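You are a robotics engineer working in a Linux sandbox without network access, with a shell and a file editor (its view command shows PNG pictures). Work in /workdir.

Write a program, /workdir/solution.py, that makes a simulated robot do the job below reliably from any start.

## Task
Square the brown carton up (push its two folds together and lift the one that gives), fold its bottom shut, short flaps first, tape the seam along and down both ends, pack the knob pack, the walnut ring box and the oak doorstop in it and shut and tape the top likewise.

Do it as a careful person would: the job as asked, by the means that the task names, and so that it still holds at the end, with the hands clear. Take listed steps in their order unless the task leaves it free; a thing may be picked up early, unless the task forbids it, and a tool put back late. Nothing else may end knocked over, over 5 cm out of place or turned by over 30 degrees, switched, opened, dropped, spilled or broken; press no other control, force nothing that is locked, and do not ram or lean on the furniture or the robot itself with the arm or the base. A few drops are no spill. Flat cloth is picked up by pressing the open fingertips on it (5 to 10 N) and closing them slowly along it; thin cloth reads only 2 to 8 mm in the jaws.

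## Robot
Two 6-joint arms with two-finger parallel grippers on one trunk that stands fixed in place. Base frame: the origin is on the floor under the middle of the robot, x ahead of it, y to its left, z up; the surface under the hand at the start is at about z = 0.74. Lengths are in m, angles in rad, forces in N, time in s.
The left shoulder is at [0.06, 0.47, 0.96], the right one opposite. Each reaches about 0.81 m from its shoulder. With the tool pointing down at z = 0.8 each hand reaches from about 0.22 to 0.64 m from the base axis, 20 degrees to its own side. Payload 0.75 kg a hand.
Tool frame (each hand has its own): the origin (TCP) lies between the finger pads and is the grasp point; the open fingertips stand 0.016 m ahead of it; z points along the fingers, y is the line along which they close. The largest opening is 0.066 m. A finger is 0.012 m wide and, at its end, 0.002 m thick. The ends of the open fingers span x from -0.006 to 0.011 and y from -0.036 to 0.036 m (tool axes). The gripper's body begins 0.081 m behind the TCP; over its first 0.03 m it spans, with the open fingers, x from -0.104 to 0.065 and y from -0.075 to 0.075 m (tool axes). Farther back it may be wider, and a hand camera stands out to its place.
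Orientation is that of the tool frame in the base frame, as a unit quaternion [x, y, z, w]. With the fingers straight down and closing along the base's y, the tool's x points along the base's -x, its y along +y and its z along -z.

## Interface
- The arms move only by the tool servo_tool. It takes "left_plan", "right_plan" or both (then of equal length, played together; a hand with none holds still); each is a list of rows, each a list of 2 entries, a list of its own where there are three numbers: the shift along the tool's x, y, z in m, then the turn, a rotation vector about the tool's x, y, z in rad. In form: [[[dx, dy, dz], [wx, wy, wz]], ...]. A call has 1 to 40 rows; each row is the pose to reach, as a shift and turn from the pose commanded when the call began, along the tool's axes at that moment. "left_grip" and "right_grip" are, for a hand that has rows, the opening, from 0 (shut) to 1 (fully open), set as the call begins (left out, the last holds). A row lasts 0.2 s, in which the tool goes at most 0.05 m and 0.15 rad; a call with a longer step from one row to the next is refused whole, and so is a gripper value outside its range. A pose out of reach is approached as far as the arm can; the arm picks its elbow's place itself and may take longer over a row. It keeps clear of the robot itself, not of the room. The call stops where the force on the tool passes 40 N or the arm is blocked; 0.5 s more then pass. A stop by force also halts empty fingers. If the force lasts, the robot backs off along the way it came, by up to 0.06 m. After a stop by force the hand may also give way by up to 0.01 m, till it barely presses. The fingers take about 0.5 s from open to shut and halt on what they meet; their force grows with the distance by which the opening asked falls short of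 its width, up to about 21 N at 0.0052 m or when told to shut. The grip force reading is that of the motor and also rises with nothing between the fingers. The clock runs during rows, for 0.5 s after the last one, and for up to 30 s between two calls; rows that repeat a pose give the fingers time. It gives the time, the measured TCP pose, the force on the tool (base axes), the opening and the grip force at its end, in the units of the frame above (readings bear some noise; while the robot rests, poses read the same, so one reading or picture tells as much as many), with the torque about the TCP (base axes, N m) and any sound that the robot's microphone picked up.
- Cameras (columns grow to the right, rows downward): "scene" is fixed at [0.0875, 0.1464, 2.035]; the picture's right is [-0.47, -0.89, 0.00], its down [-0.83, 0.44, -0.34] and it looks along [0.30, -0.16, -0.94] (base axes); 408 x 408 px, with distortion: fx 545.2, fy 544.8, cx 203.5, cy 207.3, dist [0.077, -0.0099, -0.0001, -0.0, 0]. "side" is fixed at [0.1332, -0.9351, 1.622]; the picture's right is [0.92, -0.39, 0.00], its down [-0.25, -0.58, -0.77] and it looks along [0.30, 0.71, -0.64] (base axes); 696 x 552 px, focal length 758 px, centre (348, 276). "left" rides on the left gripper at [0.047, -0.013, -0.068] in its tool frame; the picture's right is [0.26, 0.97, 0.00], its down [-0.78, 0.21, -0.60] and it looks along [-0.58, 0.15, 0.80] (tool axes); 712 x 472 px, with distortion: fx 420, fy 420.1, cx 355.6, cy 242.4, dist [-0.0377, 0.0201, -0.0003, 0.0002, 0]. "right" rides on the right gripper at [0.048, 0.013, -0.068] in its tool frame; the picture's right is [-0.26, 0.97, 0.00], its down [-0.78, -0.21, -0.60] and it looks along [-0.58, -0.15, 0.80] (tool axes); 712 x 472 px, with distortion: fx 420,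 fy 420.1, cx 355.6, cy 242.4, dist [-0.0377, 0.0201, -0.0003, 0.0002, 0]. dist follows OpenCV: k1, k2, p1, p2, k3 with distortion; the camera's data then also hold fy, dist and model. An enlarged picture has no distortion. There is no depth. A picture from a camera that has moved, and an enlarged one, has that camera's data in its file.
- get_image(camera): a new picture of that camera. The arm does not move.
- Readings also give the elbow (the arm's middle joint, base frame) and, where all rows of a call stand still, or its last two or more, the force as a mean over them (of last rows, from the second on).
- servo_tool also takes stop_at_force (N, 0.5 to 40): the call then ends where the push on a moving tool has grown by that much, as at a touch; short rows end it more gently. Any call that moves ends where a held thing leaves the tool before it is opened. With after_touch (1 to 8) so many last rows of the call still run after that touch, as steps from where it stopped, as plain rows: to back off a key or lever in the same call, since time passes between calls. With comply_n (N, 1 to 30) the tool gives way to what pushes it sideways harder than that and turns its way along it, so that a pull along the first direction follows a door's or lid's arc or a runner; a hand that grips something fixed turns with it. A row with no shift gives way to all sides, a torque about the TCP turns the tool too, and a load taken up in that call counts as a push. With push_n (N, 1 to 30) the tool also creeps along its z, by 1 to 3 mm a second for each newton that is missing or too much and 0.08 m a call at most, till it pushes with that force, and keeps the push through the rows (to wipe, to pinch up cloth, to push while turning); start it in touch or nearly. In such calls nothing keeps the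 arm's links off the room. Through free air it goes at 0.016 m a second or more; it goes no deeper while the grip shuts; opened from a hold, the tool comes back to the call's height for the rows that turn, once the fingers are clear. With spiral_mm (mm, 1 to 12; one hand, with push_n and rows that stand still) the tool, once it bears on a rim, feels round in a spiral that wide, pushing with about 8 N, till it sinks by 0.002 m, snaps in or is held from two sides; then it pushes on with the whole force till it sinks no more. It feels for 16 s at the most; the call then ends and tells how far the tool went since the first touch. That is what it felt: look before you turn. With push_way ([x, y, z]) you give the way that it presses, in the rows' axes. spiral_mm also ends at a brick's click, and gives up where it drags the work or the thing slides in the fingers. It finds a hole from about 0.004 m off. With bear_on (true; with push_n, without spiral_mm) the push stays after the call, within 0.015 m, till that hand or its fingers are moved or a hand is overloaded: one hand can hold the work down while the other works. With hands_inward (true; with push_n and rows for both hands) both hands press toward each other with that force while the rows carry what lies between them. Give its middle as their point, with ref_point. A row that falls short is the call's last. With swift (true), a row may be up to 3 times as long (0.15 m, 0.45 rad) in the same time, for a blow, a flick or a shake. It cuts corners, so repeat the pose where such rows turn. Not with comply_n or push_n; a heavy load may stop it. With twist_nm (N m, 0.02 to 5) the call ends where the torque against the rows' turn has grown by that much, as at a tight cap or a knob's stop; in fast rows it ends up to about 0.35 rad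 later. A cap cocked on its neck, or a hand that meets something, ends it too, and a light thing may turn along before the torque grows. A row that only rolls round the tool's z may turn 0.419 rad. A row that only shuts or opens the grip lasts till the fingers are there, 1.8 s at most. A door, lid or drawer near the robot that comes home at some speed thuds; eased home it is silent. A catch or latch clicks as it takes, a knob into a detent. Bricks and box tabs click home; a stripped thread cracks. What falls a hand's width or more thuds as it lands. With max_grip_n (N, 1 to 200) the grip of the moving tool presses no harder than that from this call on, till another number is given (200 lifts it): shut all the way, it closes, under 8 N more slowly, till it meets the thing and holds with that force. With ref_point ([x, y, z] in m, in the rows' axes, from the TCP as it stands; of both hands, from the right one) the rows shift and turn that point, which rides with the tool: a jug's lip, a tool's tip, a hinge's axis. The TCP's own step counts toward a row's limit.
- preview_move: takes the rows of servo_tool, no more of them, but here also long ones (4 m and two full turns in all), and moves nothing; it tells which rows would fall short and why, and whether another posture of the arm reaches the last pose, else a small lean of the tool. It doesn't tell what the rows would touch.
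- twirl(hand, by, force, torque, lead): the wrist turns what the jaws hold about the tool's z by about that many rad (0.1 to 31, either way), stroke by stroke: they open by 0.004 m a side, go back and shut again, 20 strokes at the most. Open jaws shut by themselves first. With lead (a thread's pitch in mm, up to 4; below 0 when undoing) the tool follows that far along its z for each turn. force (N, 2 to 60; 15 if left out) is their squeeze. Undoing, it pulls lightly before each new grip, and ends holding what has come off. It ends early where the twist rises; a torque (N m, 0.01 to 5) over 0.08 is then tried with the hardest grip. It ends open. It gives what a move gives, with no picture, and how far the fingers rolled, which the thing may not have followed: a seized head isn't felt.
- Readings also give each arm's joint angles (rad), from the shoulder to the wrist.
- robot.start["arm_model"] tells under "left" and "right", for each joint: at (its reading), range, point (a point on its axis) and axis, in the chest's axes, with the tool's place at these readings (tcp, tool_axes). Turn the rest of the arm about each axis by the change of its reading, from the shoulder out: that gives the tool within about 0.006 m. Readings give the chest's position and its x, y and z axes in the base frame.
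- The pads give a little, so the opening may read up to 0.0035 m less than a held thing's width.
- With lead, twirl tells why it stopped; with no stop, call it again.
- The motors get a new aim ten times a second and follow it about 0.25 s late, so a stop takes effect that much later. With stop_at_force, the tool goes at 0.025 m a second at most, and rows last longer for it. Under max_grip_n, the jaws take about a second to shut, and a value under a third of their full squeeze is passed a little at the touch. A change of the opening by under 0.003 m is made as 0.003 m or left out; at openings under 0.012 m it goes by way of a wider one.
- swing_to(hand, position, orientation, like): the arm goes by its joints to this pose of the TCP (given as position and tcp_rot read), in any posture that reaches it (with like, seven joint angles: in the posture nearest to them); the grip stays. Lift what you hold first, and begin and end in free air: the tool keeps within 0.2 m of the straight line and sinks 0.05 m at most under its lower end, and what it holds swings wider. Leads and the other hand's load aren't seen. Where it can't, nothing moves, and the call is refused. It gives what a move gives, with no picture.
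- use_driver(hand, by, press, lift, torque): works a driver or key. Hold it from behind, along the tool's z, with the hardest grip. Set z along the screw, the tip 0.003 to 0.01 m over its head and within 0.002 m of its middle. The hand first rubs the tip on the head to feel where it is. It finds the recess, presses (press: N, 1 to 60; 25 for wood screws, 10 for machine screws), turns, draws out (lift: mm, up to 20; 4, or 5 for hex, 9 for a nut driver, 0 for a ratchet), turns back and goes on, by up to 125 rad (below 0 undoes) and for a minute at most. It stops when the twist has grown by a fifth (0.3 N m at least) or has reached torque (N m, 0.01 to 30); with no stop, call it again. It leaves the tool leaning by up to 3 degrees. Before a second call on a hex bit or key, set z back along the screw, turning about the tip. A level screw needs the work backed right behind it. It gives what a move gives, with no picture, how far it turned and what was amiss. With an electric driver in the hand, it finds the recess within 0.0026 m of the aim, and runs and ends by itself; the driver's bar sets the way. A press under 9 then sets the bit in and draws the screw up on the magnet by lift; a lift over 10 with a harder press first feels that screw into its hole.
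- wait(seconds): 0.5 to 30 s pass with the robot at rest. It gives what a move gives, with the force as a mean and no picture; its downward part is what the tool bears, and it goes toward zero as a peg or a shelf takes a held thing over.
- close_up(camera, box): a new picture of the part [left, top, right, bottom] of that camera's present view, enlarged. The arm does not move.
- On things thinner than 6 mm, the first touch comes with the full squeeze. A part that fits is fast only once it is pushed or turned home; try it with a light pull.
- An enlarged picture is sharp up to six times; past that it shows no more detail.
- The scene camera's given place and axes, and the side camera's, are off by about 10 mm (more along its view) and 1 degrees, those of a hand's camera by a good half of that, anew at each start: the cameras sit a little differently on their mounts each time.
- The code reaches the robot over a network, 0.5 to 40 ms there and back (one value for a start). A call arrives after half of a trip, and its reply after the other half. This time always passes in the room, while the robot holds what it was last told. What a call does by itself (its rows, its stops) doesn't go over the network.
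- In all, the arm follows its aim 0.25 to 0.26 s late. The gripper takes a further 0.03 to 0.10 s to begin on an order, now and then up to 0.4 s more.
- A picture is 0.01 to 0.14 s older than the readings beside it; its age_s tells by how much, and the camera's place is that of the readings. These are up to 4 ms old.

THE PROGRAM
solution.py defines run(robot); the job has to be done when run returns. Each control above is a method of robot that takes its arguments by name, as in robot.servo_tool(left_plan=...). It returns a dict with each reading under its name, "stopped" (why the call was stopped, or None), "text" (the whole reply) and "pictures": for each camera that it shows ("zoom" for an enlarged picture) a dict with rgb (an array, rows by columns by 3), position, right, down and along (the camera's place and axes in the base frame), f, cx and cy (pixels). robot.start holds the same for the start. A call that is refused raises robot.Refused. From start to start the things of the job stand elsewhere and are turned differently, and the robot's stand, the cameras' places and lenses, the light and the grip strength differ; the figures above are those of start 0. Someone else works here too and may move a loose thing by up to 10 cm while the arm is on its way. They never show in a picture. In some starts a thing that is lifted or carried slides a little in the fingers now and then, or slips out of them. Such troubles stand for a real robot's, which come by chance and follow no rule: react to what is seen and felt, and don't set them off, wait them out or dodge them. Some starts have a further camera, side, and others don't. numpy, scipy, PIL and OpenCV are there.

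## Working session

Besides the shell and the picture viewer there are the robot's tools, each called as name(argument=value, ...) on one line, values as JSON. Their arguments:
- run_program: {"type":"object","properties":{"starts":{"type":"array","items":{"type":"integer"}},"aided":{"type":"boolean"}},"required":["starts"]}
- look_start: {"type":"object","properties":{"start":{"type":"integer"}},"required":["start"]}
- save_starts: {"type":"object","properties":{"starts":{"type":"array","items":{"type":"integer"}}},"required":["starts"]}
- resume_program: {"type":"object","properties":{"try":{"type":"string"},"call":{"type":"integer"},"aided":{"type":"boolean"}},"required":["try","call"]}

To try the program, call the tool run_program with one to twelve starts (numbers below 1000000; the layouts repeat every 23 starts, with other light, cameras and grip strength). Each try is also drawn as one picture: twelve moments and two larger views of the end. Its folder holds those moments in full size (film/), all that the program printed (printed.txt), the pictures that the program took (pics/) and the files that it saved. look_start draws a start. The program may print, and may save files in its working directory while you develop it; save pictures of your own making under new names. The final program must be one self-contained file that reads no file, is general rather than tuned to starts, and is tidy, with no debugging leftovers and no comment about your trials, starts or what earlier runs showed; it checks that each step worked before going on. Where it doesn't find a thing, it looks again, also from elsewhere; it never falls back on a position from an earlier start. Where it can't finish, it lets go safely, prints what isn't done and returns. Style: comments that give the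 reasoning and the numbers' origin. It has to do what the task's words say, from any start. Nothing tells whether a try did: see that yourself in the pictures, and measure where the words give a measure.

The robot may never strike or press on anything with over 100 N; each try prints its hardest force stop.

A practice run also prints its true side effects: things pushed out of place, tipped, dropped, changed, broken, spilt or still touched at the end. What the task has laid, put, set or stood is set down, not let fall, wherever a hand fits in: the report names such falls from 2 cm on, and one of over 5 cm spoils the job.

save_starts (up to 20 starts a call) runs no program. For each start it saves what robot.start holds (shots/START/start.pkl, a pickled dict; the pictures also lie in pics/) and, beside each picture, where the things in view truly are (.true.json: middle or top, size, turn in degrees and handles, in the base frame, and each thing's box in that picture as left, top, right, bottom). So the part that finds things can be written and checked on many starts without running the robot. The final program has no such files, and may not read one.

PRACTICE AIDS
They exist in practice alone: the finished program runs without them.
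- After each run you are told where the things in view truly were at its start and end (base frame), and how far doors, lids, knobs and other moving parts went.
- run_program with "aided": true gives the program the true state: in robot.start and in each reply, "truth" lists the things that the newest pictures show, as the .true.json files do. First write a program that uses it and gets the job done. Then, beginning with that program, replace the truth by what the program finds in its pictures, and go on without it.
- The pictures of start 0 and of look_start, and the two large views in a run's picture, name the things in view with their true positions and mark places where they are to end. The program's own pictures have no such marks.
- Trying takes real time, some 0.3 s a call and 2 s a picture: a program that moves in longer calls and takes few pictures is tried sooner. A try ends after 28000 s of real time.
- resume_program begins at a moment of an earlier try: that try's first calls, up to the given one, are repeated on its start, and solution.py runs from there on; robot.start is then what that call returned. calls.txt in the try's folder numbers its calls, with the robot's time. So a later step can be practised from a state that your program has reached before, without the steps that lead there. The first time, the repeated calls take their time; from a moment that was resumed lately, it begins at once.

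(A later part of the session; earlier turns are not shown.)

```bash
cd /workdir; cat src/f_items.py src/k_pack.py
```

```text
# ------------------------------------------------------------------------------------ moving items

WORK = np.array([0.37, -0.03])      # where both hands reach all of the standing carton
# What the standing carton takes up as it is turned there, and the hands' bulky sides as they turn it over.
STANDING_ROOM = [place(on_table(*WORK), solid) for solid in (
    cylinder(0, 0, 125, (0, 160)), block((-50, 50), (150, 215), (0, 160)), block((-50, 50), (-215, -150), (0, 160)))]
PACKING_PLACE = on_table(*WORK) @ shift(-0.005, 0.015)      # the left arm is at full stretch here
PACK_TILT = 24      # lifts the hand's bulky side over the carton's standing flap

# A way to take an item: the arm, and the hand's pose in the item's frame.
Way = namedtuple("Way", "arm grip")


class Handler(Watcher):
    """Picks the items up and sets them aside."""

    packing = False     # the carton stands where it will while the next item is taken up

    def survey(self):
        """Finds everything, and which part of the table is there to set things on."""
        for thing in (self.carton, self.gun, *self.items):
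            self.find(thing)
        self.park()
        # The things have been laid out well clear of the stands.
        self.left.far = self.right.far = far = max(self.left.far, np.vstack(self.others(None))[:, 0].max() + 0.025)
        x, y, _ = Plan.points().T.swapaxes(1, 2)
        self.table = self.table_top(self.overview()) & (x > 0.282) & (x < far - 0.009) & (y > self.gun.state[1])
        self.feel_table()

    def table_top(self, view):
        """The cells of the grey surface that runs on from between the things without a sharp edge; its shadows are soft."""
        points = Plan.points()
        pixels = view.project(points)
        steps = cv2.morphologyEx(np.dstack([view.light, view.warm]), cv2.MORPH_GRADIENT, np.ones((3, 3))).max(2)
        light, warm, step = sample(view.light, pixels, -9.0), sample(view.warm, pixels), sample(steps, pixels)
        bare = (light > -0.7) & (light < 0.25) & (np.abs(warm) < 0.2) & (step < 0.15)
        _, parts = cv2.connectedComponents(cv2.morphologyEx(np.uint8(bare), cv2.MORPH_OPEN, np.ones((7, 7))))
        feet = np.vstack(self.others(None))
        between = Plan.covered([np.array([thing.pose[:3, 3] for thing in (self.carton, self.gun, *self.items)])])
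        top = Plan.covered([np.vstack([feet, points[np.isin(parts, parts[between]) & (parts > 0)]])], 1.0)
        return cv2.erode(np.uint8(top), np.ones((3, 3))) > 0    # which keeps things off its wooden edge

    def feel_table(self):
        """Lowers each shut hand on a bare spot until it stays behind, which ties the heights of arms and camera to the table."""
        touches = []
        for arm in self.arms:
            spots = Plan.points()[self.table & ~Plan.covered(self.others(None), 1.0, 0.035)]
            spots = (shift(*spot) @ DOWN for spot in spots[np.argsort(norm(spots - (*WORK, TABLE), axis=1))])
            spot = next(spot for spot in spots if norm(arm.wrist(spot)) < arm.REACH - 0.02)
            self.approach({arm: [shift(z=0.1) @ spot, spot]}, grip=0.0)
            self.move({arm: shift(z=0.058) @ spot})     # no thing is this tall, in case one is put there
            self.learn([arm])
            while arm.pose[2, 3] - arm.goal[2, 3] < 0.006:
                if arm.goal[2, 3] < TABLE - 0.03:
                    raise Failed("the table is not felt")
                self.rise([arm], -0.008 if arm.goal[2, 3] > TABLE + 0.01 else -0.004)
            touches.append((arm, arm.joints, inv(arm.nominal(arm.joints)) @ arm.reading))
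            self.debug("felt %.4f" % arm.pose[2, 3])
            self.rise([arm], 0.1)
            self.park(arm)
            for thing in (self.carton, *self.items):
                self.find(thing)
            if (Plan.covered(self.others(None), 1.0, 0.018) & Plan.covered([spot[None, :3, 3]])).any():
                raise Failed("something has been put where the table was to be felt")
        self.touches = touches
        self.solve()

    @staticmethod
    def over(hand):
        """A pose short of a grip, from which the hand's camera sees what is to be gripped."""
        return shift(z=0.03) @ hand @ shift(0.02, 0, -0.05)

    def in_the_way_of(self, item, *more, margin=0.0):
        """Heights over the table, each with the cells in which something reaches up to it."""
        solids = self.others(item) + list(more)
        return [(high, Plan.covered([s for s in solids if low < s[:, 2].max() - TABLE <= high], 1.0, margin))
                for low, high in ((0.015, 0.042), (0.042, 0.065), (0.065, 0.18))]

    @staticmethod
    def has_room(start, end, width, blocked):
        """Whether a hand passes from one pose to another without meeting anything."""
        solids = [np.vstack(ends) for ends in zip(hand_at(start, width), hand_at(end, width))]
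        return not any(cells.any() and (Plan.covered(solids, height) & cells).any() for height, cells in blocked)

    def can_work(self, arm, hand, item, blocked):
        """Whether the arm gets down to a grip on the table, with room for the opened fingers."""
        if norm(arm.wrist(hand)) > arm.REACH - 0.005 or not self.has_room(self.over(hand), hand, item.opening, blocked):
            return False
        posture = arm.posture_for([hand, self.over(hand)])
        return posture is not None and posture[4] > 0 and arm.stays_clear([posture], TABLE + 0.003, margin=0.01)

    def ways(self, item, pose, blocked, leans):
        """The ways to take an item at a pose: those that serve for packing, and others for each of the leans.

        A hand that tilts along the item, or leans a little across it, reaches farther.
        """
        grips = [item.grip(turn, item.off_centre, PACK_TILT) for turn in range(0, 360, item.period)]
        for lean, tilt, turn in itertools.product(leans, (20, 0, 45, -20, -45), range(0, 360, min(item.period, 180))):
            along = 0.03 * cos(turn) if item.wedge else -0.8 * item.off_centre * tilt / 45
            grips.append(item.grip(turn, along, tilt, lean))
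        return (Way(arm, grip) for grip, arm in itertools.product(grips, self.arms)
                if self.can_work(arm, pose @ grip, item, blocked))

    def free_spots(self, item, zones):
        """Poses for the item on the table, outside the zones and clear of all else; the remotest first."""
        gun = place(self.gun.pose, np.vstack([*GUN_SHAPE, ROLLER]))
        taken = [Plan.covered(self.others(item), 1.0, 0.018), Plan.covered([gun], 1.0, 0.045), *zones]
        free, points, spots = np.uint8(self.table & ~np.any(taken, axis=0)), Plan.points(), []
        for yaw in range(0, 360, 30):
            corners = place(turn_z(yaw), item.shape()[0])[:, :2] / Plan.CELL + 17
            footprint = cv2.fillConvexPoly(np.zeros((35, 35), np.uint8), cv2.convexHull(np.int32(corners + 0.5)), 1)
            spots += [(x, y, yaw) for x, y, _ in points[cv2.erode(free, footprint) > 0]]
        spots = np.random.default_rng(0).permutation(spots)[:400]
        return [on_table(*spot) for spot in sorted(spots, key=lambda spot: -spot[0] - abs(spot[1]))]

    def plan_move(self, item, zones):
        """A way and a spot outside the first zone, and as many more as can be; if possible one to pack the item from.

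        Where no arm reaches both the item and such a spot, it is a spot from which the other arm can go on.
        """
        def moves(start, spots, leans):
            ways = list(self.ways(item, start, now, leans))
            return ((way, spot) for spot in spots for way in ways if self.can_work(way.arm, spot @ way.grip, item, now))

        now = self.in_the_way_of(item)
        carton = place(self.carton.facing(0) if self.packing else PACKING_PLACE, block((-105, 105), (-76, 76), (0, 166)))
        later, ample = (self.in_the_way_of(item, carton, margin=margin) for margin in (0, 0.008))
        midway = self.free_spots(item, [])
        midway.sort(key=lambda spot: norm(spot[:2, 3] - (0.3, -0.1 * np.sign(item.state[1]))))
        demands = [(zones[:count], leans) for count in range(len(zones), 0, -1) for leans in ((), (0,))]
        for outside, leans in demands or [([], ())]:
            goals = [spot for spot in self.free_spots(item, outside) if any(self.ways(item, spot, later, leans))]
            goals.sort(key=lambda spot: not any(self.ways(item, shift(0.008) @ spot, ample, leans)))    # some to spare
            relays = (move for move in itertools.islice(moves(item.pose, midway, (0, 15, -15)), 0, 100, 10)
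                      if any(moves(move[1], goals, (0,))))
            direct = itertools.chain(moves(item.pose, goals, (0,)), moves(item.pose, goals, (15, -15)))
            if move := next(direct, None) or next(relays, None):
                return move
        return None

    def seat(self, arm, grip, shape, field, views, swivels=(0,), twist=0.02):
        """Sees how a thing sits in the fingers, where it may slide and swivel. Returns that grip and how well it fits."""
        def solids(x):
            return [place(arm.pose @ motion(x[:3], x[3:]) @ inv(grip), solid) for solid in shape]

        spread = np.array([0.005, 0.001, 0.005, twist, 0.07, twist])
        found, support, _ = max((fit(views, field, solids, np.radians([0, 0, 0, 0, swivel, 0]), spread)
                                 for swivel in swivels), key=lambda result: result[1])
        self.debug("seat", found, support, (views, solids(found), arm.pose))
        grip = grip @ inv(motion(found[:3], found[3:])) if support > 0.55 else grip
        arm.load = [place(inv(grip), solid) for solid in shape]
        return grip, support

    def check_hold(self, arm, item, grip):
        if arm.width < 0.012:
            raise Failed(f"the {item.name} is not in the hand")
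        return self.seat(arm, grip, item.shape(), item.field, [self.hand_view(arm)])[0]

    def pick(self, item, choose):
        """Takes the item up as choose() has it, which returns a way and a place; returns arm, grip and that place."""
        def plan():
            chosen[:] = way, _ = choose()
            hand = item.pose @ way.grip
            return {way.arm: [self.over(hand), hand]}

        def nearer():
            arm, grip = chosen[0]
            self.settle({arm: shift(z=0.028) @ item.pose @ grip}, step=0.015)

        chosen = []
        self.close_in(item, plan, by_hand=True, nearer=nearer, grip=item.opening / FULL_OPEN)
        (arm, grip), target = chosen
        hand = item.pose @ grip
        self.lower(arm, hand, step=0.01, within=0.0025)
        self.grip([arm], 0)
        item.seen = False
        arm.load = [place(inv(grip), solid) for solid in item.shape()]
        arm.put_back = partial(self.set_down, arm, item, grip, item.pose)
        self.move({arm: [shift(z=0.025) @ hand, self.over(hand)]}, step=0.015)
        if abs(arm.width - item.width) > 0.008:
            raise Failed(f"the {item.name} is not held squarely")
        self.check_hold(arm, item, grip)
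        return arm, grip, target

    def set_down(self, arm, item, grip, spot):
        self.approach({arm: [self.over(spot @ grip), spot @ grip]}, hold=2)
        self.learn([arm])
        seat = self.check_hold(arm, item, grip)
        # What has swivelled in the fingers is levelled by the table.
        hand = shift(*(spot @ seat)[:3, 3] - (spot @ grip)[:3, 3]) @ spot @ grip
        self.settle({arm: shift(z=0.025) @ hand}, within=0.003)
        self.settle({arm: hand}, step=0.008, within=0.003)
        self.grip([arm], item.opening)
        item.state, item.seen = np.r_[spot[:2, 3], yaw_of(spot)], True
        self.move({arm: [shift(z=0.025) @ hand, self.over(hand)]})
        self.park(arm)

    def pulls(self, item, blocked):
        """The shifts toward the robot that bring an item to where it can be gripped, the shortest first."""
        start = item.solids()[0]
        taken = Plan.covered(self.others(item), 1.0, 0.01) & ~Plan.covered([start], margin=0.006)
        for length, heading in itertools.product(np.arange(0.04, 0.21, 0.02), (180, 160, 200, 140, 220, 120, 240)):
            pull = length * np.array([cos(heading), sin(heading), 0])
            if (Plan.covered([np.vstack([start, start + pull])]) & taken | Plan.covered([start + pull]) & ~self.table).any():
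                continue
            if all(any(self.ways(item, shift(*share * pull) @ item.pose, blocked, (0,))) for share in (1, 0.8)):    # it may lag
                yield pull

    def rake_plan(self, item):
        """An arm, and the way on which its shut fingertips draw an item in.

        They bear on a flat top, a little behind its middle so that it does not tip. The wedge would shoot away
        from under them, so they reach over it and hook its far side.
        """
        def hand(arm, tip, lean):
            outward = np.degrees(np.arctan2(*(tip - arm.shoulder)[1::-1]))
            return shift(*tip) @ turn_z(outward) @ turn_y(-lean) @ DOWN @ shift(x=-0.0085)

        blocked = self.in_the_way_of(item, margin=0.005)
        for pull in self.pulls(item, blocked):
            way = pull / norm(pull)
            if item.wedge and abs(way @ item.pose[:3, 1]) < 0.8:
                continue
            tip = place(item.pose, (0.008, 0, 0.009)) - 0.046 * way if item.wedge else place(item.pose, (0, 0, item.height))
            for lean, arm in itertools.product((40, 46) if item.wedge else (40, 46, 52, 57), self.arms):
                ends = [hand(arm, tip - 0.005 * way, lean), hand(arm, tip + pull + item.wedge * 0.015 * way, 30)]
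                # With the wrist nearer than 0.46 m, so flat a hand would be in line with the forearm.
                if (all(0.46 < norm(arm.wrist(pose)) < arm.REACH - 0.01 for pose in ends)
                        and self.has_room(*ends, 0, blocked) and arm.posture_for(ends) is not None):
                    return arm, ends[:1] + interpolate({0: ends[0]}, {0: ends[1:]}, 0.015, 0.1)[0]
        raise Failed(f"there is no way to get at the {item.name}")

    def rake(self, item):
        """Draws in an item that no grip gets at. The hand goes out to it in a straight line, as the leaflets are near."""
        def plan():
            chosen[:] = arm, path = self.rake_plan(item)
            return {arm: [shift(z=0.07) @ path[-1], shift(z=0.05) @ path[0], *path]}

        def nearer():
            arm, path = chosen
            self.settle({arm: [shift(z=high) @ path[0] for high in (0.05, 0.03)]}, within=0.004)

        chosen = []
        self.close_in(item, plan, nearer=nearer, grip=0.0)
        arm, path = chosen
        if item.wedge:
            self.lower(arm, path[0], step=0.008, within=0.003)
            self.move({arm: path}, step=0.01)
            self.rise([arm], 0.07)
        else:
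            self.slide({arm: path})
        item.state[:2] += (path[-1] - path[0])[:2, 3]
        self.park(arm)

    def set_aside(self, item, zones):
        def choose():
            if move := self.plan_move(item, zones):
                return move
            raise Failed(f"there is no room for the {item.name}")

        self.find(item)
        if any(self.ways(item, item.pose, self.in_the_way_of(item), (0, 15, -15))):
            arm, grip, spot = self.pick(item, choose)
            self.set_down(arm, item, grip, spot)
        else:
            self.rake(item)

    def rearrange(self, misplaced, zones):
        """Sets items aside until none is misplaced. Where one cannot be moved, its neighbour makes room for the hand."""
        stuck = []
        for _ in range(10):
            for item in self.items:
                self.find(item)
            if not any(map(misplaced, self.items)):
                return
            # From left to right, as the room on the left is scarce and only the left arm reaches it.
            item = min(filter(misplaced, self.items), key=lambda item: (stuck.count(item), -item.state[1]))
            neighbours = sorted(self.items, key=lambda other: norm(other.state[:2] - item.state[:2]))[1:]
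            if stuck.count(item) > len(neighbours) + 1:
                break
            if item in stuck and neighbours:
                self.succeeds(self.set_aside, neighbours[(stuck.count(item) - 1) % len(neighbours)],
                              [Plan.covered(item.solids(), margin=0.11), *zones, Plan.covered(STANDING_ROOM)])
            if not self.succeeds(self.set_aside, item, zones):
                stuck.append(item)
        raise Failed("the items cannot be put where they are needed")

    def make_room(self, needed, *later):
        """Clears the items from under the solids of the next step, and if possible from those of later ones."""
        crowded = Plan.covered(needed, margin=0.008)
        self.rearrange(lambda item: (Plan.covered(item.solids()) & crowded).any(),
                       [Plan.covered(solids, margin=0.016) for solids in (needed, *later, STANDING_ROOM)])


# ----------------------------------------------------------------------------------------- packing

# Where the fingertips let each item go along the seam, how the hand leans for that, and how high the item then is.
# The finger rail just fits between the short flaps, so the hand leans to reach toward the ends.
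STOWAGE = {"knob pack": (0.056, 24, 0.018), "oak doorstop": (-0.052, -23, 0.018), "walnut ring box": (-0.002, 0, 0.008)}
FLOOR = 0.008


class Packer(Taper):
    """Lays the items side by side across the upright carton."""

    def stow_path(self, arm, item, grip):
        """The hand's poses from over the carton down to where it lets go.

        The item goes in at the middle. Lower down it moves close to the far long wall, which makes room for the
        hand's camera on the near side and brings the hand's bulky side clear of the far flap.
        """
        along, lean, high = STOWAGE[item.name]
        nominal = turn_y(-PACK_TILT) @ DOWN
        grip = turn_z(90 * round(yaw_of(nominal @ inv(grip)) / 90)) @ grip
        off_centre = grip[0, 3]

        def hand(share, across, up):
            tip = (share * along, -arm.side * across, FLOOR + grip[2, 3] + up)
            return self.carton.facing(0) @ shift(*tip) @ turn_y(-share * lean) @ turn_z(-90 * arm.side) @ nominal

        aside = min(0.048, off_centre + 0.060 - np.vstack(item.shape())[:, 0].max())
        return [hand(0, off_centre - 0.03, 0.20), hand(0, off_centre, 0.175), hand(0, off_centre, 0.135),
                hand(0, aside, 0.085), hand(1, aside, 0.06), hand(1, aside, high)]

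    def packing_ways(self, item):
        return self.ways(item, item.pose, self.in_the_way_of(item), leans=())

    def gets_at(self, item, carton):
        """Whether the item could be taken for packing, at once or after being set elsewhere, with the carton at a pose."""
        state, self.carton.state = self.carton.state, np.r_[carton[:2, 3], 0, self.carton.state[3:]]
        result = any(self.packing_ways(item)) or self.plan_move(item, [])
        self.carton.state = state
        return result

    def pack(self):
        def choose():
            aside = PACKING_PLACE @ shift(y=-0.14 if item.state[1] > -0.06 else 0.08)
            if not self.gets_at(item, self.carton.facing(0)) and self.gets_at(item, aside):
                self.turn_by_flap(aside, slack=2.5)     # the other hand slides it back
            self.rearrange(lambda other: other is item and not any(self.packing_ways(item)), [])
            return next(self.packing_ways(item)), None

        self.packing = False
        self.turn_by_flap(PACKING_PLACE, slack=1.25)
        self.packing = True
        for item in self.items:
            self.find(item)
        # The ring box goes in last, between the others, unless they have proved hard to get at.
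        item = min(self.items, key=lambda item: item.tries + 1.6 * (item.period == 90) - 0.5 * any(self.packing_ways(item)))
        item.tries += 1
        arm, grip, _ = self.pick(item, choose)
        if not self.in_place(PACKING_PLACE, slack=2.5):
            self.turn_by_flap(PACKING_PLACE, slack=1.25)
        arm.busy = True
        self.close_in(self.carton, lambda: {arm: self.stow_path(arm, item, grip)})
        path = self.stow_path(arm, item, self.check_hold(arm, item, grip))
        self.settle({arm: path[1]})
        for pose in path[2:-1]:
            self.settle({arm: pose}, step=0.01, turn=0.08, within=0.003)
        for aside in (0, -0.008, 0.008, 0):     # it is not forced down on an item that is in its way
            self.move({arm: [shift(aside) @ pose for pose in path[-2:]]}, step=0.01)
            if arm.pressure < 4:
                self.catch_up([arm], 0.003)
                break
        self.debug("stow")
        slipped = arm.width < item.width - 0.007
        self.grip([arm], item.width + 0.01)
        arm.busy = False
        self.move({arm: path[-2::-1]}, step=0.015)
        self.debug("packed")
        self.park(arm)
        if slipped and self.look_for(item):      # if it is not on the table, it has fallen into the carton
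            raise Failed(f"the {item.name} has fallen beside the carton")
        self.items.remove(item)
```

```bash
cd /workdir; cat src/d_things.py src/z_job.py src/b_view.py
```

```text
# ------------------------------------------------------------------------------------------ things

# The carton, measured in pictures: half its length and width to the middle of the board, and so on.
HALF_LENGTH, HALF_WIDTH, WALL, FLAP, BOARD = 0.097, 0.067, 0.096, 0.066, 0.0035
HALF_FLAT = 0.1613


def card(view):
    return np.minimum(view.warm, 0.6) / 0.35


def reddish(view):
    return np.clip(view.red - 0.08, 0, 0.45) / 0.3


def crimson(view):
    """The gun's hub and handle are red rather than orange: 0.2 where they glare, up to 0.9; tape and card are below 0."""
    return np.clip(2 * view.red - view.warm, 0, 0.35) / 0.25


def white_or_blue(view):
    return np.clip(view.light, -0.1, 0.25) / 0.35 + np.clip(-view.warm, 0, 0.6) / 0.4


class Thing:
    """Something on the table. Its state is x, y and yaw, followed by whatever else its shape takes."""

    def __init__(self, name, shape, period, state=(0.44, -0.02, 0.0), spread=(), field=card, marks=None, area=(0.22, 0.3)):
        self.name, self.period, self.field = name, period, field
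        self.shape = shape if callable(shape) else partial(list, shape)
        self.marks = partial(list, marks) if marks else self.shape      # the parts that its field shows
        self.state, self.spread = np.array(state, float), np.r_[0.02, 0.02, 10.0, spread]
        self.home, self.area = state[:2], area      # where to search: a centre and its extent
        self.size = 2 * norm(np.vstack(self.shape(*state[3:]))[:, :2], axis=1).max()
        self.seen = False       # it is on the table, at its state
        self.known = False      # it has been there, at least

    @property
    def pose(self):
        return on_table(*self.state[:3])

    @property
    def top(self):
        return np.vstack(self.solids())[:, 2].max()

    def facing(self, yaw):
        """Of the poses in which it looks the same, the one nearest to a yaw."""
        return on_table(*self.state[:2], yaw + wrap(self.state[2] - yaw, self.period))

    def solids(self, state=None):
        state = self.state if state is None else state
        return [place(on_table(*state[:3]), solid) for solid in self.shape(*state[3:])]

    def outline(self, state):
        return [place(on_table(*state[:3]), solid) for solid in self.marks(*state[3:])]


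class Item(Thing):
    """A thing to pack. It is taken across its y; `off_centre` is how far along its x a grip is still safe."""

    def __init__(self, name, solid, period, off_centre, field=card):
        super().__init__(name, [solid], period, field=field)
        self.width, self.height, self.off_centre = np.ptp(solid[:, 1]), solid[:, 2].max(), off_centre
        self.wedge = period == 360
        self.opening = min(self.width + 0.02, FULL_OPEN)
        self.tries = 0      # at packing it

    def grip(self, turn, along, tilt, lean=0):
        """A hand's pose in the item's frame, with the fingertips at least 7 mm below its top."""
        tips = shift(along, 0, self.height - (0.013 if lean else 0.010))
        return turn_z(turn) @ tips @ turn_x(lean) @ turn_y(-tilt) @ DOWN @ shift(x=-0.0035)


def make_items():
    """The doorstop's +x is its tall end."""
    wedge = np.vstack([block((-55,), (-19, 19), (0, 4)), block((35, 50), (-19, 19), (34,)),
                       block((55,), (-19, 19), (0, 28))])
    return [Item("knob pack", block((-47.5, 47.5), (-25, 25), (0, 32)), 180, 0.033, white_or_blue),
            Item("oak doorstop", wedge, 360, 0.040),
            Item("walnut ring box", block((-27, 27), (-27, 27), (0, 38)), 90, 0.012)]


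def cylinder(x, y, radius, zs):
    return np.array([(x + radius * cos(a), y + radius * sin(a), z) for a in range(0, 360, 15) for z in zs]) / 1000


# The tape gun as it lies, its nose toward +x: roll and handle; hub and handle as they show; the middle of the roller.
GUN_SHAPE = [cylinder(38, 9, 54, (3, 53)),
             np.vstack([block((-152, -22), (-28.5, -6), (17, 39)), block((-152, -22), (-23.5, -11), (12, 44))])]
GUN_MARKS = [cylinder(39, 9, 37, (52, 55)),
             np.vstack([block((-152, -20), (-29.5, -5), (17, 39)), block((-152, -20), (-24.5, -10), (12, 44))])]
# Fallen on its hub, it shows its plate, which leaves in sight only the handle and a segment of the hub's other end.
FALLEN_SHAPE = [solid * (1, -1, 1) for solid in GUN_SHAPE]
FALLEN_MARKS = [np.minimum(cylinder(37, -9, 37, (53,)), (1, -0.024, 1)), np.minimum(GUN_MARKS[1] * (1, -1, 1), (-0.042, 1, 1))]
ROLLER = np.array([0.141, -0.050, 0.029])
# Seen edge on, the gun also shows its roller and the tape that runs to it. It can come to stand so, on roll and handle.
WHOLE_GUN = GUN_SHAPE + [np.vstack([cylinder(141, -50, 12.5, (5, 53)), block((79,), (43,), (5, 53))])]
STANDING_GUN = [place(shift(z=0.049) @ turn_y(-21) @ turn_x(-90) @ shift(z=-0.029), solid) for solid in WHOLE_GUN]

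# Flat, the carton's x runs from the fold that stays down to the one that gives; +y is its top.
FLAT_SHAPE = [block((-161.3, 161.3), (-48, 48), (0, 9)), block((-157.6, 157.6), (-114, 114), (0, 9))]


def lying_shape(angle):
    """The carton lying on a long wall, with its short walls at an angle to that; the origin is under that wall."""
    base = block((-98.5, 98.5), (-114, 114), (0,))
    return [np.vstack([base, base + (0.134 * cos(angle), 0, 0.134 * sin(angle) + BOARD)])]


def standing_shape(rim, shear, *flaps):
    """The standing carton, with x along the seam. An upper flap stands upright at 0 degrees and is shut at 90."""
    # The boards do not meet at the corners, the flaps still less than the walls. The short flaps fold a board lower.
    low = rim - BOARD
    solids = [np.vstack([block((-95, 95), (-68.5, 68.5), (1000 * rim,)), block((-93, 93), (-68.5, 68.5), (0,)),
                         block((-98.5, 98.5), (-65, 65), (1000 * low,)), block((-98.5, 98.5), (-63, 63), (0,))])]
    creases = [(0, HALF_LENGTH, low, 63), (180, HALF_LENGTH, low, 63), (90, HALF_WIDTH, rim, 93), (270, HALF_WIDTH, rim, 93)]
    for (turn, out, height, half), angle in zip(creases, flaps):
        solids.append(place(turn_z(turn) @ shift(out, 0, height) @ turn_y(-angle),
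                            block((-1.7, 1.7), (-half, half), (0, 1000 * FLAP))))
    return [solid @ np.array([[1, 0, 0], [sin(shear), cos(shear), 0], [0, 0, 1]]) for solid in solids]


class Plan:
    """The table seen from above as a grid of 4 mm cells, for telling what is in the way."""

    CELL, ORIGIN, SHAPE = 0.004, np.array([0.1, -0.7]), (300, 175)

    @classmethod
    def points(cls):
        rows, columns = np.indices(cls.SHAPE)
        return np.dstack([cls.ORIGIN + cls.CELL * np.dstack([columns, rows]), np.full(cls.SHAPE, TABLE)])

    @classmethod
    def covered(cls, solids, below=0.045, margin=0.0):
        """The cells under those parts of convex solids that are lower than `below` over the table."""
        cells = np.zeros(cls.SHAPE, np.uint8)
        for solid in solids:
            low, high = solid[solid[:, 2] < TABLE + below], solid[solid[:, 2] >= TABLE + below, None]
            if len(low):
                cuts = low + (high - low) * (TABLE + below - low[:, 2:]) / (high[..., 2:] - low[:, 2:])
                outline = (np.vstack([low, *cuts])[:, :2] - cls.ORIGIN) / cls.CELL
                cv2.fillConvexPoly(cells, cv2.convexHull(np.int32(outline * 16)), 1, shift=4)
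        return cv2.distanceTransform(1 - cells, cv2.DIST_L2, 3) <= margin / cls.CELL if margin else cells > 0


# ----------------------------------------------------------------------------------------- the job

class Job(Packer):
    """Runs the steps, and after any trouble gets the hands clear so that the step can begin anew."""

    def let_go(self):
        reply = self.robot.wait(seconds=1)      # fingers that have lost their load are still closing
        for arm in self.arms:
            arm.read(reply)
            arm.busy = False
            if arm.width < 0.012:   # nothing that is carried is this thin
                arm.load = []
        pinching = [arm for arm in self.arms if 0.0005 < arm.width < 0.012]
        if pinching:
            self.grip(pinching, 0.033)
        clear = self.carton.top + 0.06
        for arm in self.arms:
            back = shift(z=0.01) @ arm.goal @ shift(z=-0.025)
            low = arm.outline(arm.posture)[:, 2].min()
            if low < clear:
                with suppress(Failed):      # at the end of its reach the arm gets clear by parking
                    self.move({arm: [back, shift(z=clear - low) @ back]}, step=0.015)
        self.park(*(arm for arm in self.arms if not arm.load))      # a parked hand is not over the table
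        for arm in self.arms:
            with suppress(self.robot.Refused):      # a row that fell short has left the command unknown
                self.swing_to(arm, arm.posture)
            if arm.load:
                arm.put_back()

    def succeeds(self, step, *arguments):
        try:
            step(*arguments)
            return True
        except (Failed, self.robot.Refused) as trouble:
            print(f"Trouble: {trouble}")
        for _ in range(3):
            with suppress(Failed, self.robot.Refused):
                self.let_go()
                break
        return False

    def give_up(self):
        """Lowers what could not be put back until it rests on something, and lets go of it there."""
        for arm in self.arms:
            if arm.load:
                with suppress(Failed, self.robot.Refused):
                    self.rise([arm], TABLE - arm.outline(arm.posture)[:, 2].min(), step=0.01)
                with suppress(Failed, self.robot.Refused):
                    self.grip([arm], FULL_OPEN)
                    self.let_go()

    def steps(self):
        yield "measuring the robot", self.calibrate
        yield "finding the things", self.survey
        yield "squaring the carton up", self.square_up
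        yield "standing it bottom up", self.stand_up
        yield "shutting and taping the bottom", self.shut
        yield "turning it over", self.turn_over
        for which in ("first", "second", "third"):
            yield f"packing the {which} item", self.pack
        yield "shutting and taping the top", self.shut

    def square_up(self):
        self.drag()
        self.square()

    def debug(self, *a):
        pass


def run(robot):
    job = Job(robot)
    steps = list(job.steps())
    for done, (_, step) in enumerate(steps):
        if not any(job.succeeds(step) for _ in range(4)):
            job.give_up()
            print("Not done:", "; ".join(name for name, _ in steps[done:]))
            return
    print("The carton is packed, shut and taped.")


# ---------------------------------------------------------------------------------------- pictures

# The part of the table that the job's things stand on; much of it is bare at any time.
TABLE_PATCH = np.dstack([*np.meshgrid(np.linspace(0.3, 0.6, 60), np.linspace(-0.55, 0.25, 160)),
                         np.full((160, 60), TABLE)])


class View:
    """A picture with its camera; `fix` takes the camera from its reported pose to its true one."""

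    def __init__(self, picture, fix, tint=None, hidden=()):
        self.rgb = cv2.GaussianBlur(picture["rgb"].astype(np.float32), (0, 0), 0.8)
        axes = np.column_stack([picture["right"], picture["down"], picture["along"]])
        self.reported = motion(picture["position"], Rotation.from_matrix(axes).as_rotvec())
        self.pose = fix @ self.reported
        self.focal = np.array([picture["f"], picture.get("fy", picture["f"])])
        self.centre = np.array([picture["cx"], picture["cy"]])
        self.radial = picture.get("dist", (0, 0))[:2]
        self.size = np.array(self.rgb.shape[1::-1])
        self.hidden = [solid for solid in hidden if place(inv(self.pose), solid)[:, 2].min() > 0.02]

        # Log ratios of the channels, taken from those of the grey table, cancel colour cast and shadows.
        red, green, blue = np.log(self.rgb + 8).transpose(2, 0, 1)
        tones = np.dstack([green, red - blue, red - green])
        pixels = self.project(TABLE_PATCH)
        ground = sample(tones, pixels)[self.shows(pixels)]
        ground = ground if len(ground) > 50 else tones[::8, ::8].reshape(-1, 3)
        ground = ground[ground[:, 0] > np.percentile(ground[:, 0], 85) - 0.5]
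        apart = np.abs(ground[:, 1] - (np.percentile(ground[:, 1], 25) if tint is None else tint[0]))
        ground = np.median(ground[apart <= apart.min() + 0.06], axis=0)
        self.tint = ground[1:] if tint is None else tint
        self.light, self.warm, self.red = (tones - np.float32([ground[0], *self.tint])).transpose(2, 0, 1)

    def project(self, points, pose=None):
        local = place(inv(self.pose if pose is None else pose), points)
        flat = local[..., :2] / np.maximum(local[..., 2:], 0.01)
        r2 = np.minimum((flat ** 2).sum(-1, keepdims=True), 2.0)
        return self.centre + self.focal * flat * (1 + self.radial[0] * r2 + self.radial[1] * r2 ** 2)

    def shows(self, pixels, margin=3):
        return np.all((pixels >= margin) & (pixels < self.size - margin), axis=-1)

    def pixel_size(self, point):
        return place(inv(self.pose), point)[..., 2] / self.focal[0]

    def onto(self, points, height):
        """Where the lines of sight through points meet a level plane."""
        rays = points - self.pose[:3, 3]
        return self.pose[:3, 3] + rays * ((height - self.pose[2, 3]) / rays[..., 2:])

    def mask(self, solids):
        """Which pixels lie within the outline of any of the convex solids."""
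        mask = np.zeros(self.rgb.shape[:2], np.uint8)
        for solid in solids:
            cv2.fillConvexPoly(mask, cv2.convexHull(np.int32(self.project(solid) * 16)), 1, shift=4)
        return mask

    def covers(self, solids, pixels):
        return sample(self.mask(solids), pixels[None])[0] > 0


def sample(image, pixels, outside=0.0):
    return cv2.remap(image, pixels.astype(np.float32), None, cv2.INTER_LINEAR, borderValue=outside)


class Edges:
    """Points on the outline of convex solids, each matched to the place nearby where a field drops.

    A field is a picture that is about 1 on the thing looked for and about 0 on the table.
    """

    def __init__(self, view, field, solids, reach, hidden=()):
        corners = np.vstack(solids)
        pixels = view.project(corners)
        scale = view.pixel_size(corners.mean(0))
        shares, normals, start = [], [], 0
        for solid in solids:
            hull = start + cv2.convexHull(pixels[start:start + len(solid)].astype(np.float32),
                                          returnPoints=False).ravel()
            for a, b in zip(hull, np.roll(hull, -1)):
                along = pixels[b] - pixels[a]
                count = min(int(norm(along) * scale / 0.003 + 0.7), 200)
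                for t in (np.arange(count) + 0.5) / max(count, 1):
                    shares.append(np.bincount([a, b], [1 - t, t], len(corners)))
                    normals.append(np.array([along[1], -along[0]]) / norm(along))
            start += len(solid)
        shares, normals = np.array(shares), np.array(normals)
        points = view.project(shares @ corners)
        beside = points + normals * max(0.002 / scale, 3)
        outline = ~view.covers(solids, beside)
        free = outline & view.shows(points, 6) & ~view.covers([*view.hidden, *hidden], beside)
        self.expected, self.in_sight = int(free.sum()), free.sum() / max(outline.sum(), 1)

        # The drop across 3 pixels to either side, at each offset along the outward normal.
        offsets = np.arange(-int(reach / scale) - 5, int(reach / scale) + 6)
        lines = points[:, None] + offsets[:, None] * normals[:, None]
        aside = normals[:, None, ::-1] * (1.5, -1.5)
        profile = sum(sample(field, lines + k * aside, np.nan) for k in (-1, 0, 1)) / 3
        drop = np.nan_to_num(cv2.filter2D(profile, -1, np.array([[1, 2, 2, 0, -2, -2, -1]]) / 5))
        weight = 1 - 0.5 * (offsets / offsets[-1]) ** 2
        best = 4 + np.argmax((drop * weight)[:, 4:-4], axis=1)
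        before, peak, after = (drop[np.arange(len(best)), best + k] for k in (-1, 0, 1))
        keep = free & (peak > 0.2) & (peak >= np.maximum(before, after))
        offset = offsets[best] + 0.5 * (after - before) / np.maximum(2 * peak - before - after, 1e-6)
        self.view, self.scale = view, scale
        self.shares, self.normals = shares[keep], normals[keep]
        self.found = (points + offset[:, None] * normals)[keep]

    def gaps(self, solids, camera=None):
        """How far the solids' outline lies from the edges found, in millimetres."""
        pixels = self.view.project(self.shares @ np.vstack(solids), camera)
        return ((pixels - self.found) * self.normals).sum(1) * self.scale * 1000

    def support(self, solids, within):
        """The share of the outline that lies within so many millimetres of an edge."""
        return (np.abs(self.gaps(solids)) < within).sum() / max(self.expected, 1)


def robust(gaps, scale=1.0):
    """Residuals whose squares level off, so that stray edges have little say."""
    return np.sign(gaps) * scale * np.sqrt(np.log1p((gaps / scale) ** 2))


def fit(views, field, shape, guess, spread, reaches=(0.012, 0.006, 0.003), within=2.0):
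    """Adjusts the numbers that `shape` takes until its outline lies on the pictures' edges.

    Returns them with the share of the visible outline that agrees and the share that is visible.
    """
    def residuals(steps, scale):
        solids = shape(guess + steps * spread)
        return np.concatenate([steps] + [robust(e.gaps(solids), scale) / scale for e in edges])

    steps = np.zeros(len(guess))
    for reach in reaches:
        edges = [Edges(view, field(view), shape(guess + steps * spread), reach) for view in views]
        steps = least_squares(residuals, steps, args=(300 * reach,), max_nfev=15).x
    found = guess + steps * spread
    support = np.average([e.support(shape(found), within) for e in edges], weights=[e.expected + 1 for e in edges])
    return found, support, max(e.in_sight for e in edges)


def search(view, field, solids, centre, extent, yaws, grid=0.003):
    """The best coarse match of solids, given about the origin, within an extent of a centre: (score, x, y, yaw).

    The field should be high within the solids and low in a band around them. The picture is laid out
    on a level plane for this, so that the shape looks much the same everywhere.
    """
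    corners = np.vstack(solids)
    height = centre[2] + corners[:, 2].mean()
    half = int((1.15 * norm(view.onto(corners + centre, height)[:, :2] - centre[:2], axis=1).max() + 0.015) / grid)
    play = np.int32(np.divide(extent, grid))
    xs, ys = np.meshgrid(*(centre[i] + np.arange(-half - play[i], half + play[i] + 1) * grid for i in (0, 1)))
    field = np.where(view.mask(view.hidden), 0.3, np.clip(field, 0, 1)).astype(np.float32)
    flat = sample(field, view.project(np.dstack([xs, ys, np.full_like(xs, height)])), 0.3)
    band = cv2.getStructuringElement(cv2.MORPH_ELLIPSE, (2 * int(0.008 / grid) + 1,) * 2)
    best = (-np.inf,)
    for yaw in yaws:
        mask = np.zeros((2 * half + 1,) * 2, np.float32)
        for solid in solids:
            shadow = view.onto(place(shift(*centre) @ turn_z(yaw), solid), height)[:, :2] - centre[:2]
            cv2.fillConvexPoly(mask, cv2.convexHull(np.int32((shadow / grid + half) * 16)), 1, shift=4)
        around = cv2.dilate(mask, band) - mask
        scores = cv2.matchTemplate(flat, mask / mask.sum() - around / around.sum(), cv2.TM_CCORR)
        _, top, _, spot = cv2.minMaxLoc(scores)
        best = max(best, (top, *(centre[:2] + (spot - play) * grid), yaw))
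    return best
```

View /workdir/runs/118_start150/film.png

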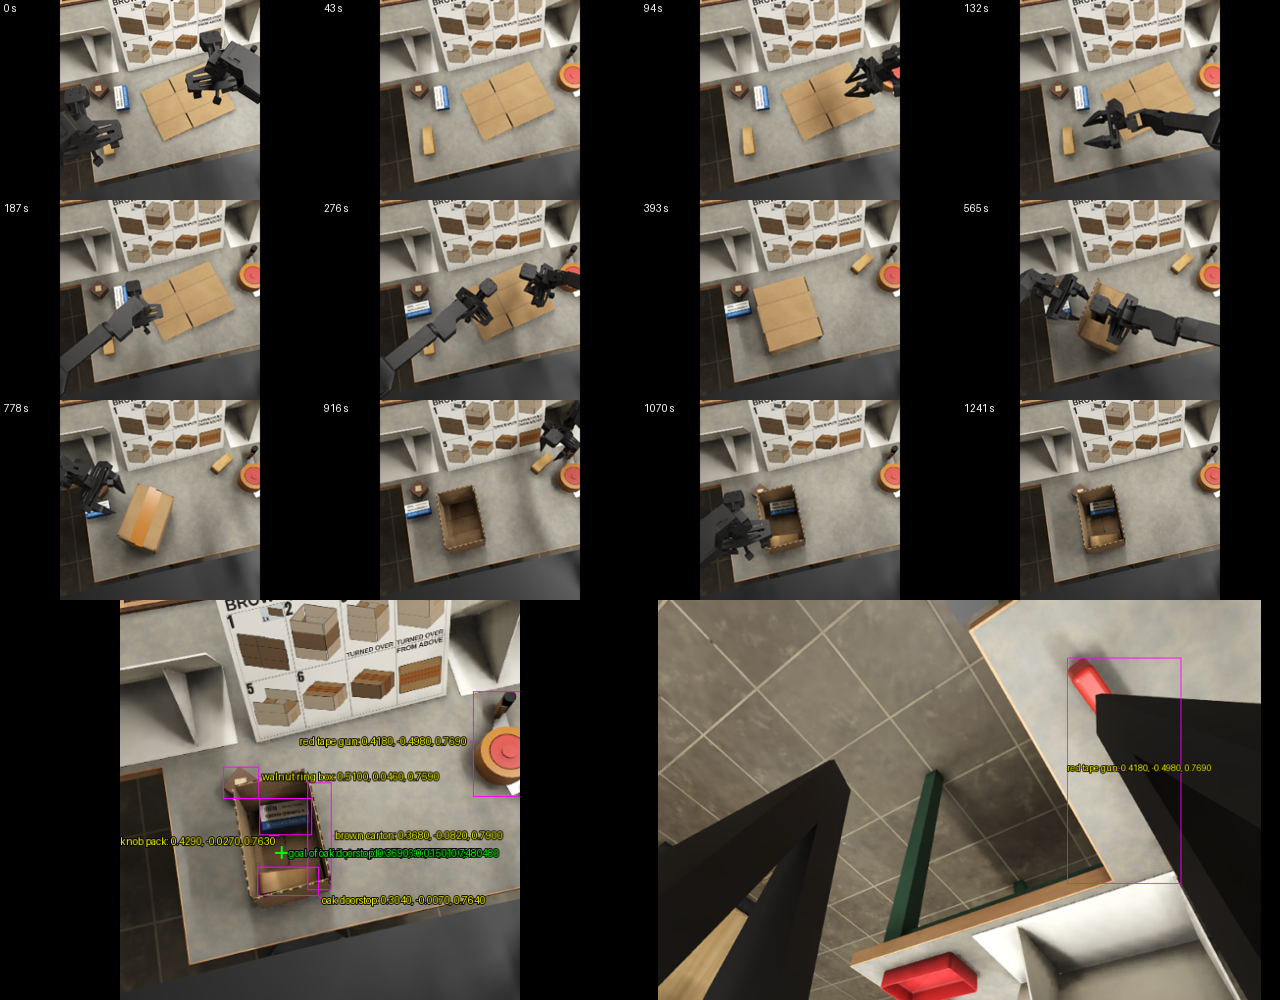

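View /workdir/runs/118_start188/film.png

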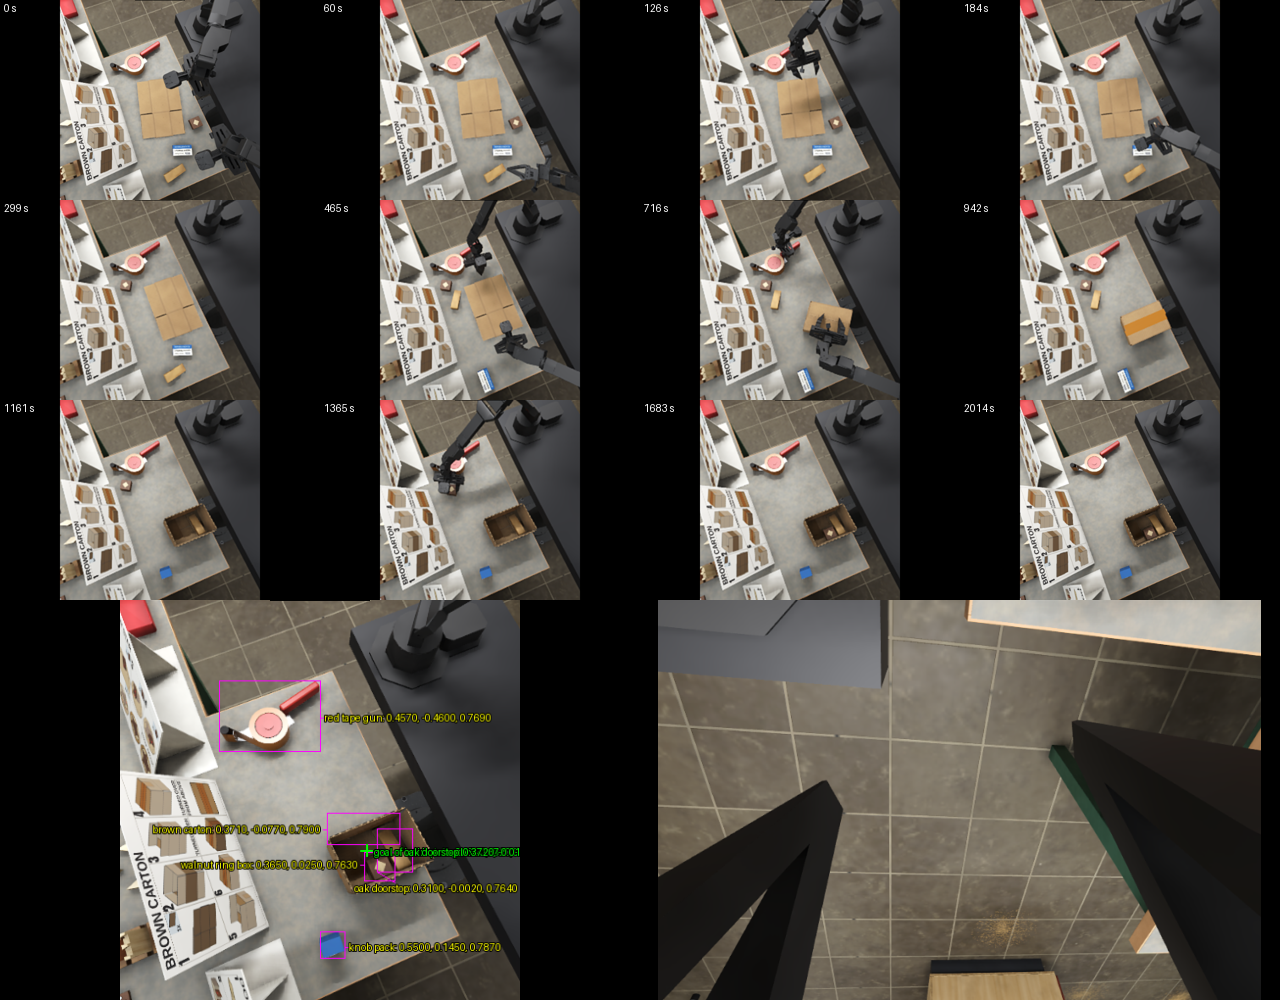

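```bash
cd /workdir; cat runs/118_start150/printed.txt; echo ------; cat runs/118_start188/printed.txt; ls runs/118_start188; tail -40 runs/118_start188/calls.txt | cut -c1-200
```

```text
Trouble: the walnut ring box is not to be seen
Trouble: the walnut ring box is not to be seen
Trouble: the walnut ring box is not to be seen
Trouble: the walnut ring box is not to be seen
Not done: packing the third item; shutting and taping the top
------
Trouble: stopped in row 7 (left hand): the held thing left the tool; the commanded pose is now the measured one
Trouble: stopped in row 5 (left hand): the held thing left the tool; the commanded pose is now the measured one
Trouble: there is no way to get at the knob pack
Trouble: there is no way to get at the knob pack
Trouble: there is no way to get at the knob pack
Trouble: the items cannot be put where they are needed
Trouble: there is no way to get at the knob pack
Trouble: there is no way to get at the knob pack
Trouble: the items cannot be put where they are needed
Trouble: there is no way to get at the knob pack
Trouble: there is no way to get at the knob pack
Trouble: the items cannot be put where they are needed
Trouble: there is no way to get at the knob pack
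Trouble: there is no way to get at the knob pack
Trouble: the items cannot be put where they are needed
Trouble: there is no way to get at the knob pack
Trouble: there is no way to get at the knob pack
Trouble: the items cannot be put where they are needed
Not done: packing the third item; shutting and taping the top
calls.txt
film.png
printed.txt
solution.py
1423 1969.8 s close_up
1424 1969.8 s close_up
1425 1969.9 s close_up
1426 1969.9 s close_up
1427 1970.0 s close_up
1428 1970.0 s close_up
1429 1970.1 s close_up
1430 1974.3 s servo_tool
1431 1974.3 s get_image
1432 1976.9 s servo_tool
1433 1979.9 s servo_tool
1434 1979.9 s get_image
1435 1981.7 s servo_tool
1436 1985.3 s servo_tool
1437 1985.3 s get_image
1438 1988.8 s servo_tool
1439 1990.4 s wait
1440 1991.1 s swing_to
1441 1991.8 s swing_to
1442 1991.8 s close_up
1443 1991.8 s close_up
1444 1991.9 s close_up
1445 1992.0 s close_up
1446 1992.0 s close_up
1447 1992.0 s close_up
1448 1992.1 s close_up
1449 1992.1 s close_up
1450 1992.2 s close_up
1451 1996.4 s servo_tool
1452 1996.4 s get_image
1453 1999.0 s servo_tool
1454 2002.0 s servo_tool
1455 2002.0 s get_image
1456 2003.9 s servo_tool
1457 2007.5 s servo_tool
1458 2007.5 s get_image
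1459 2010.9 s servo_tool
1460 2012.4 s wait
1461 2013.1 s swing_to
1462 2013.9 s swing_to
```

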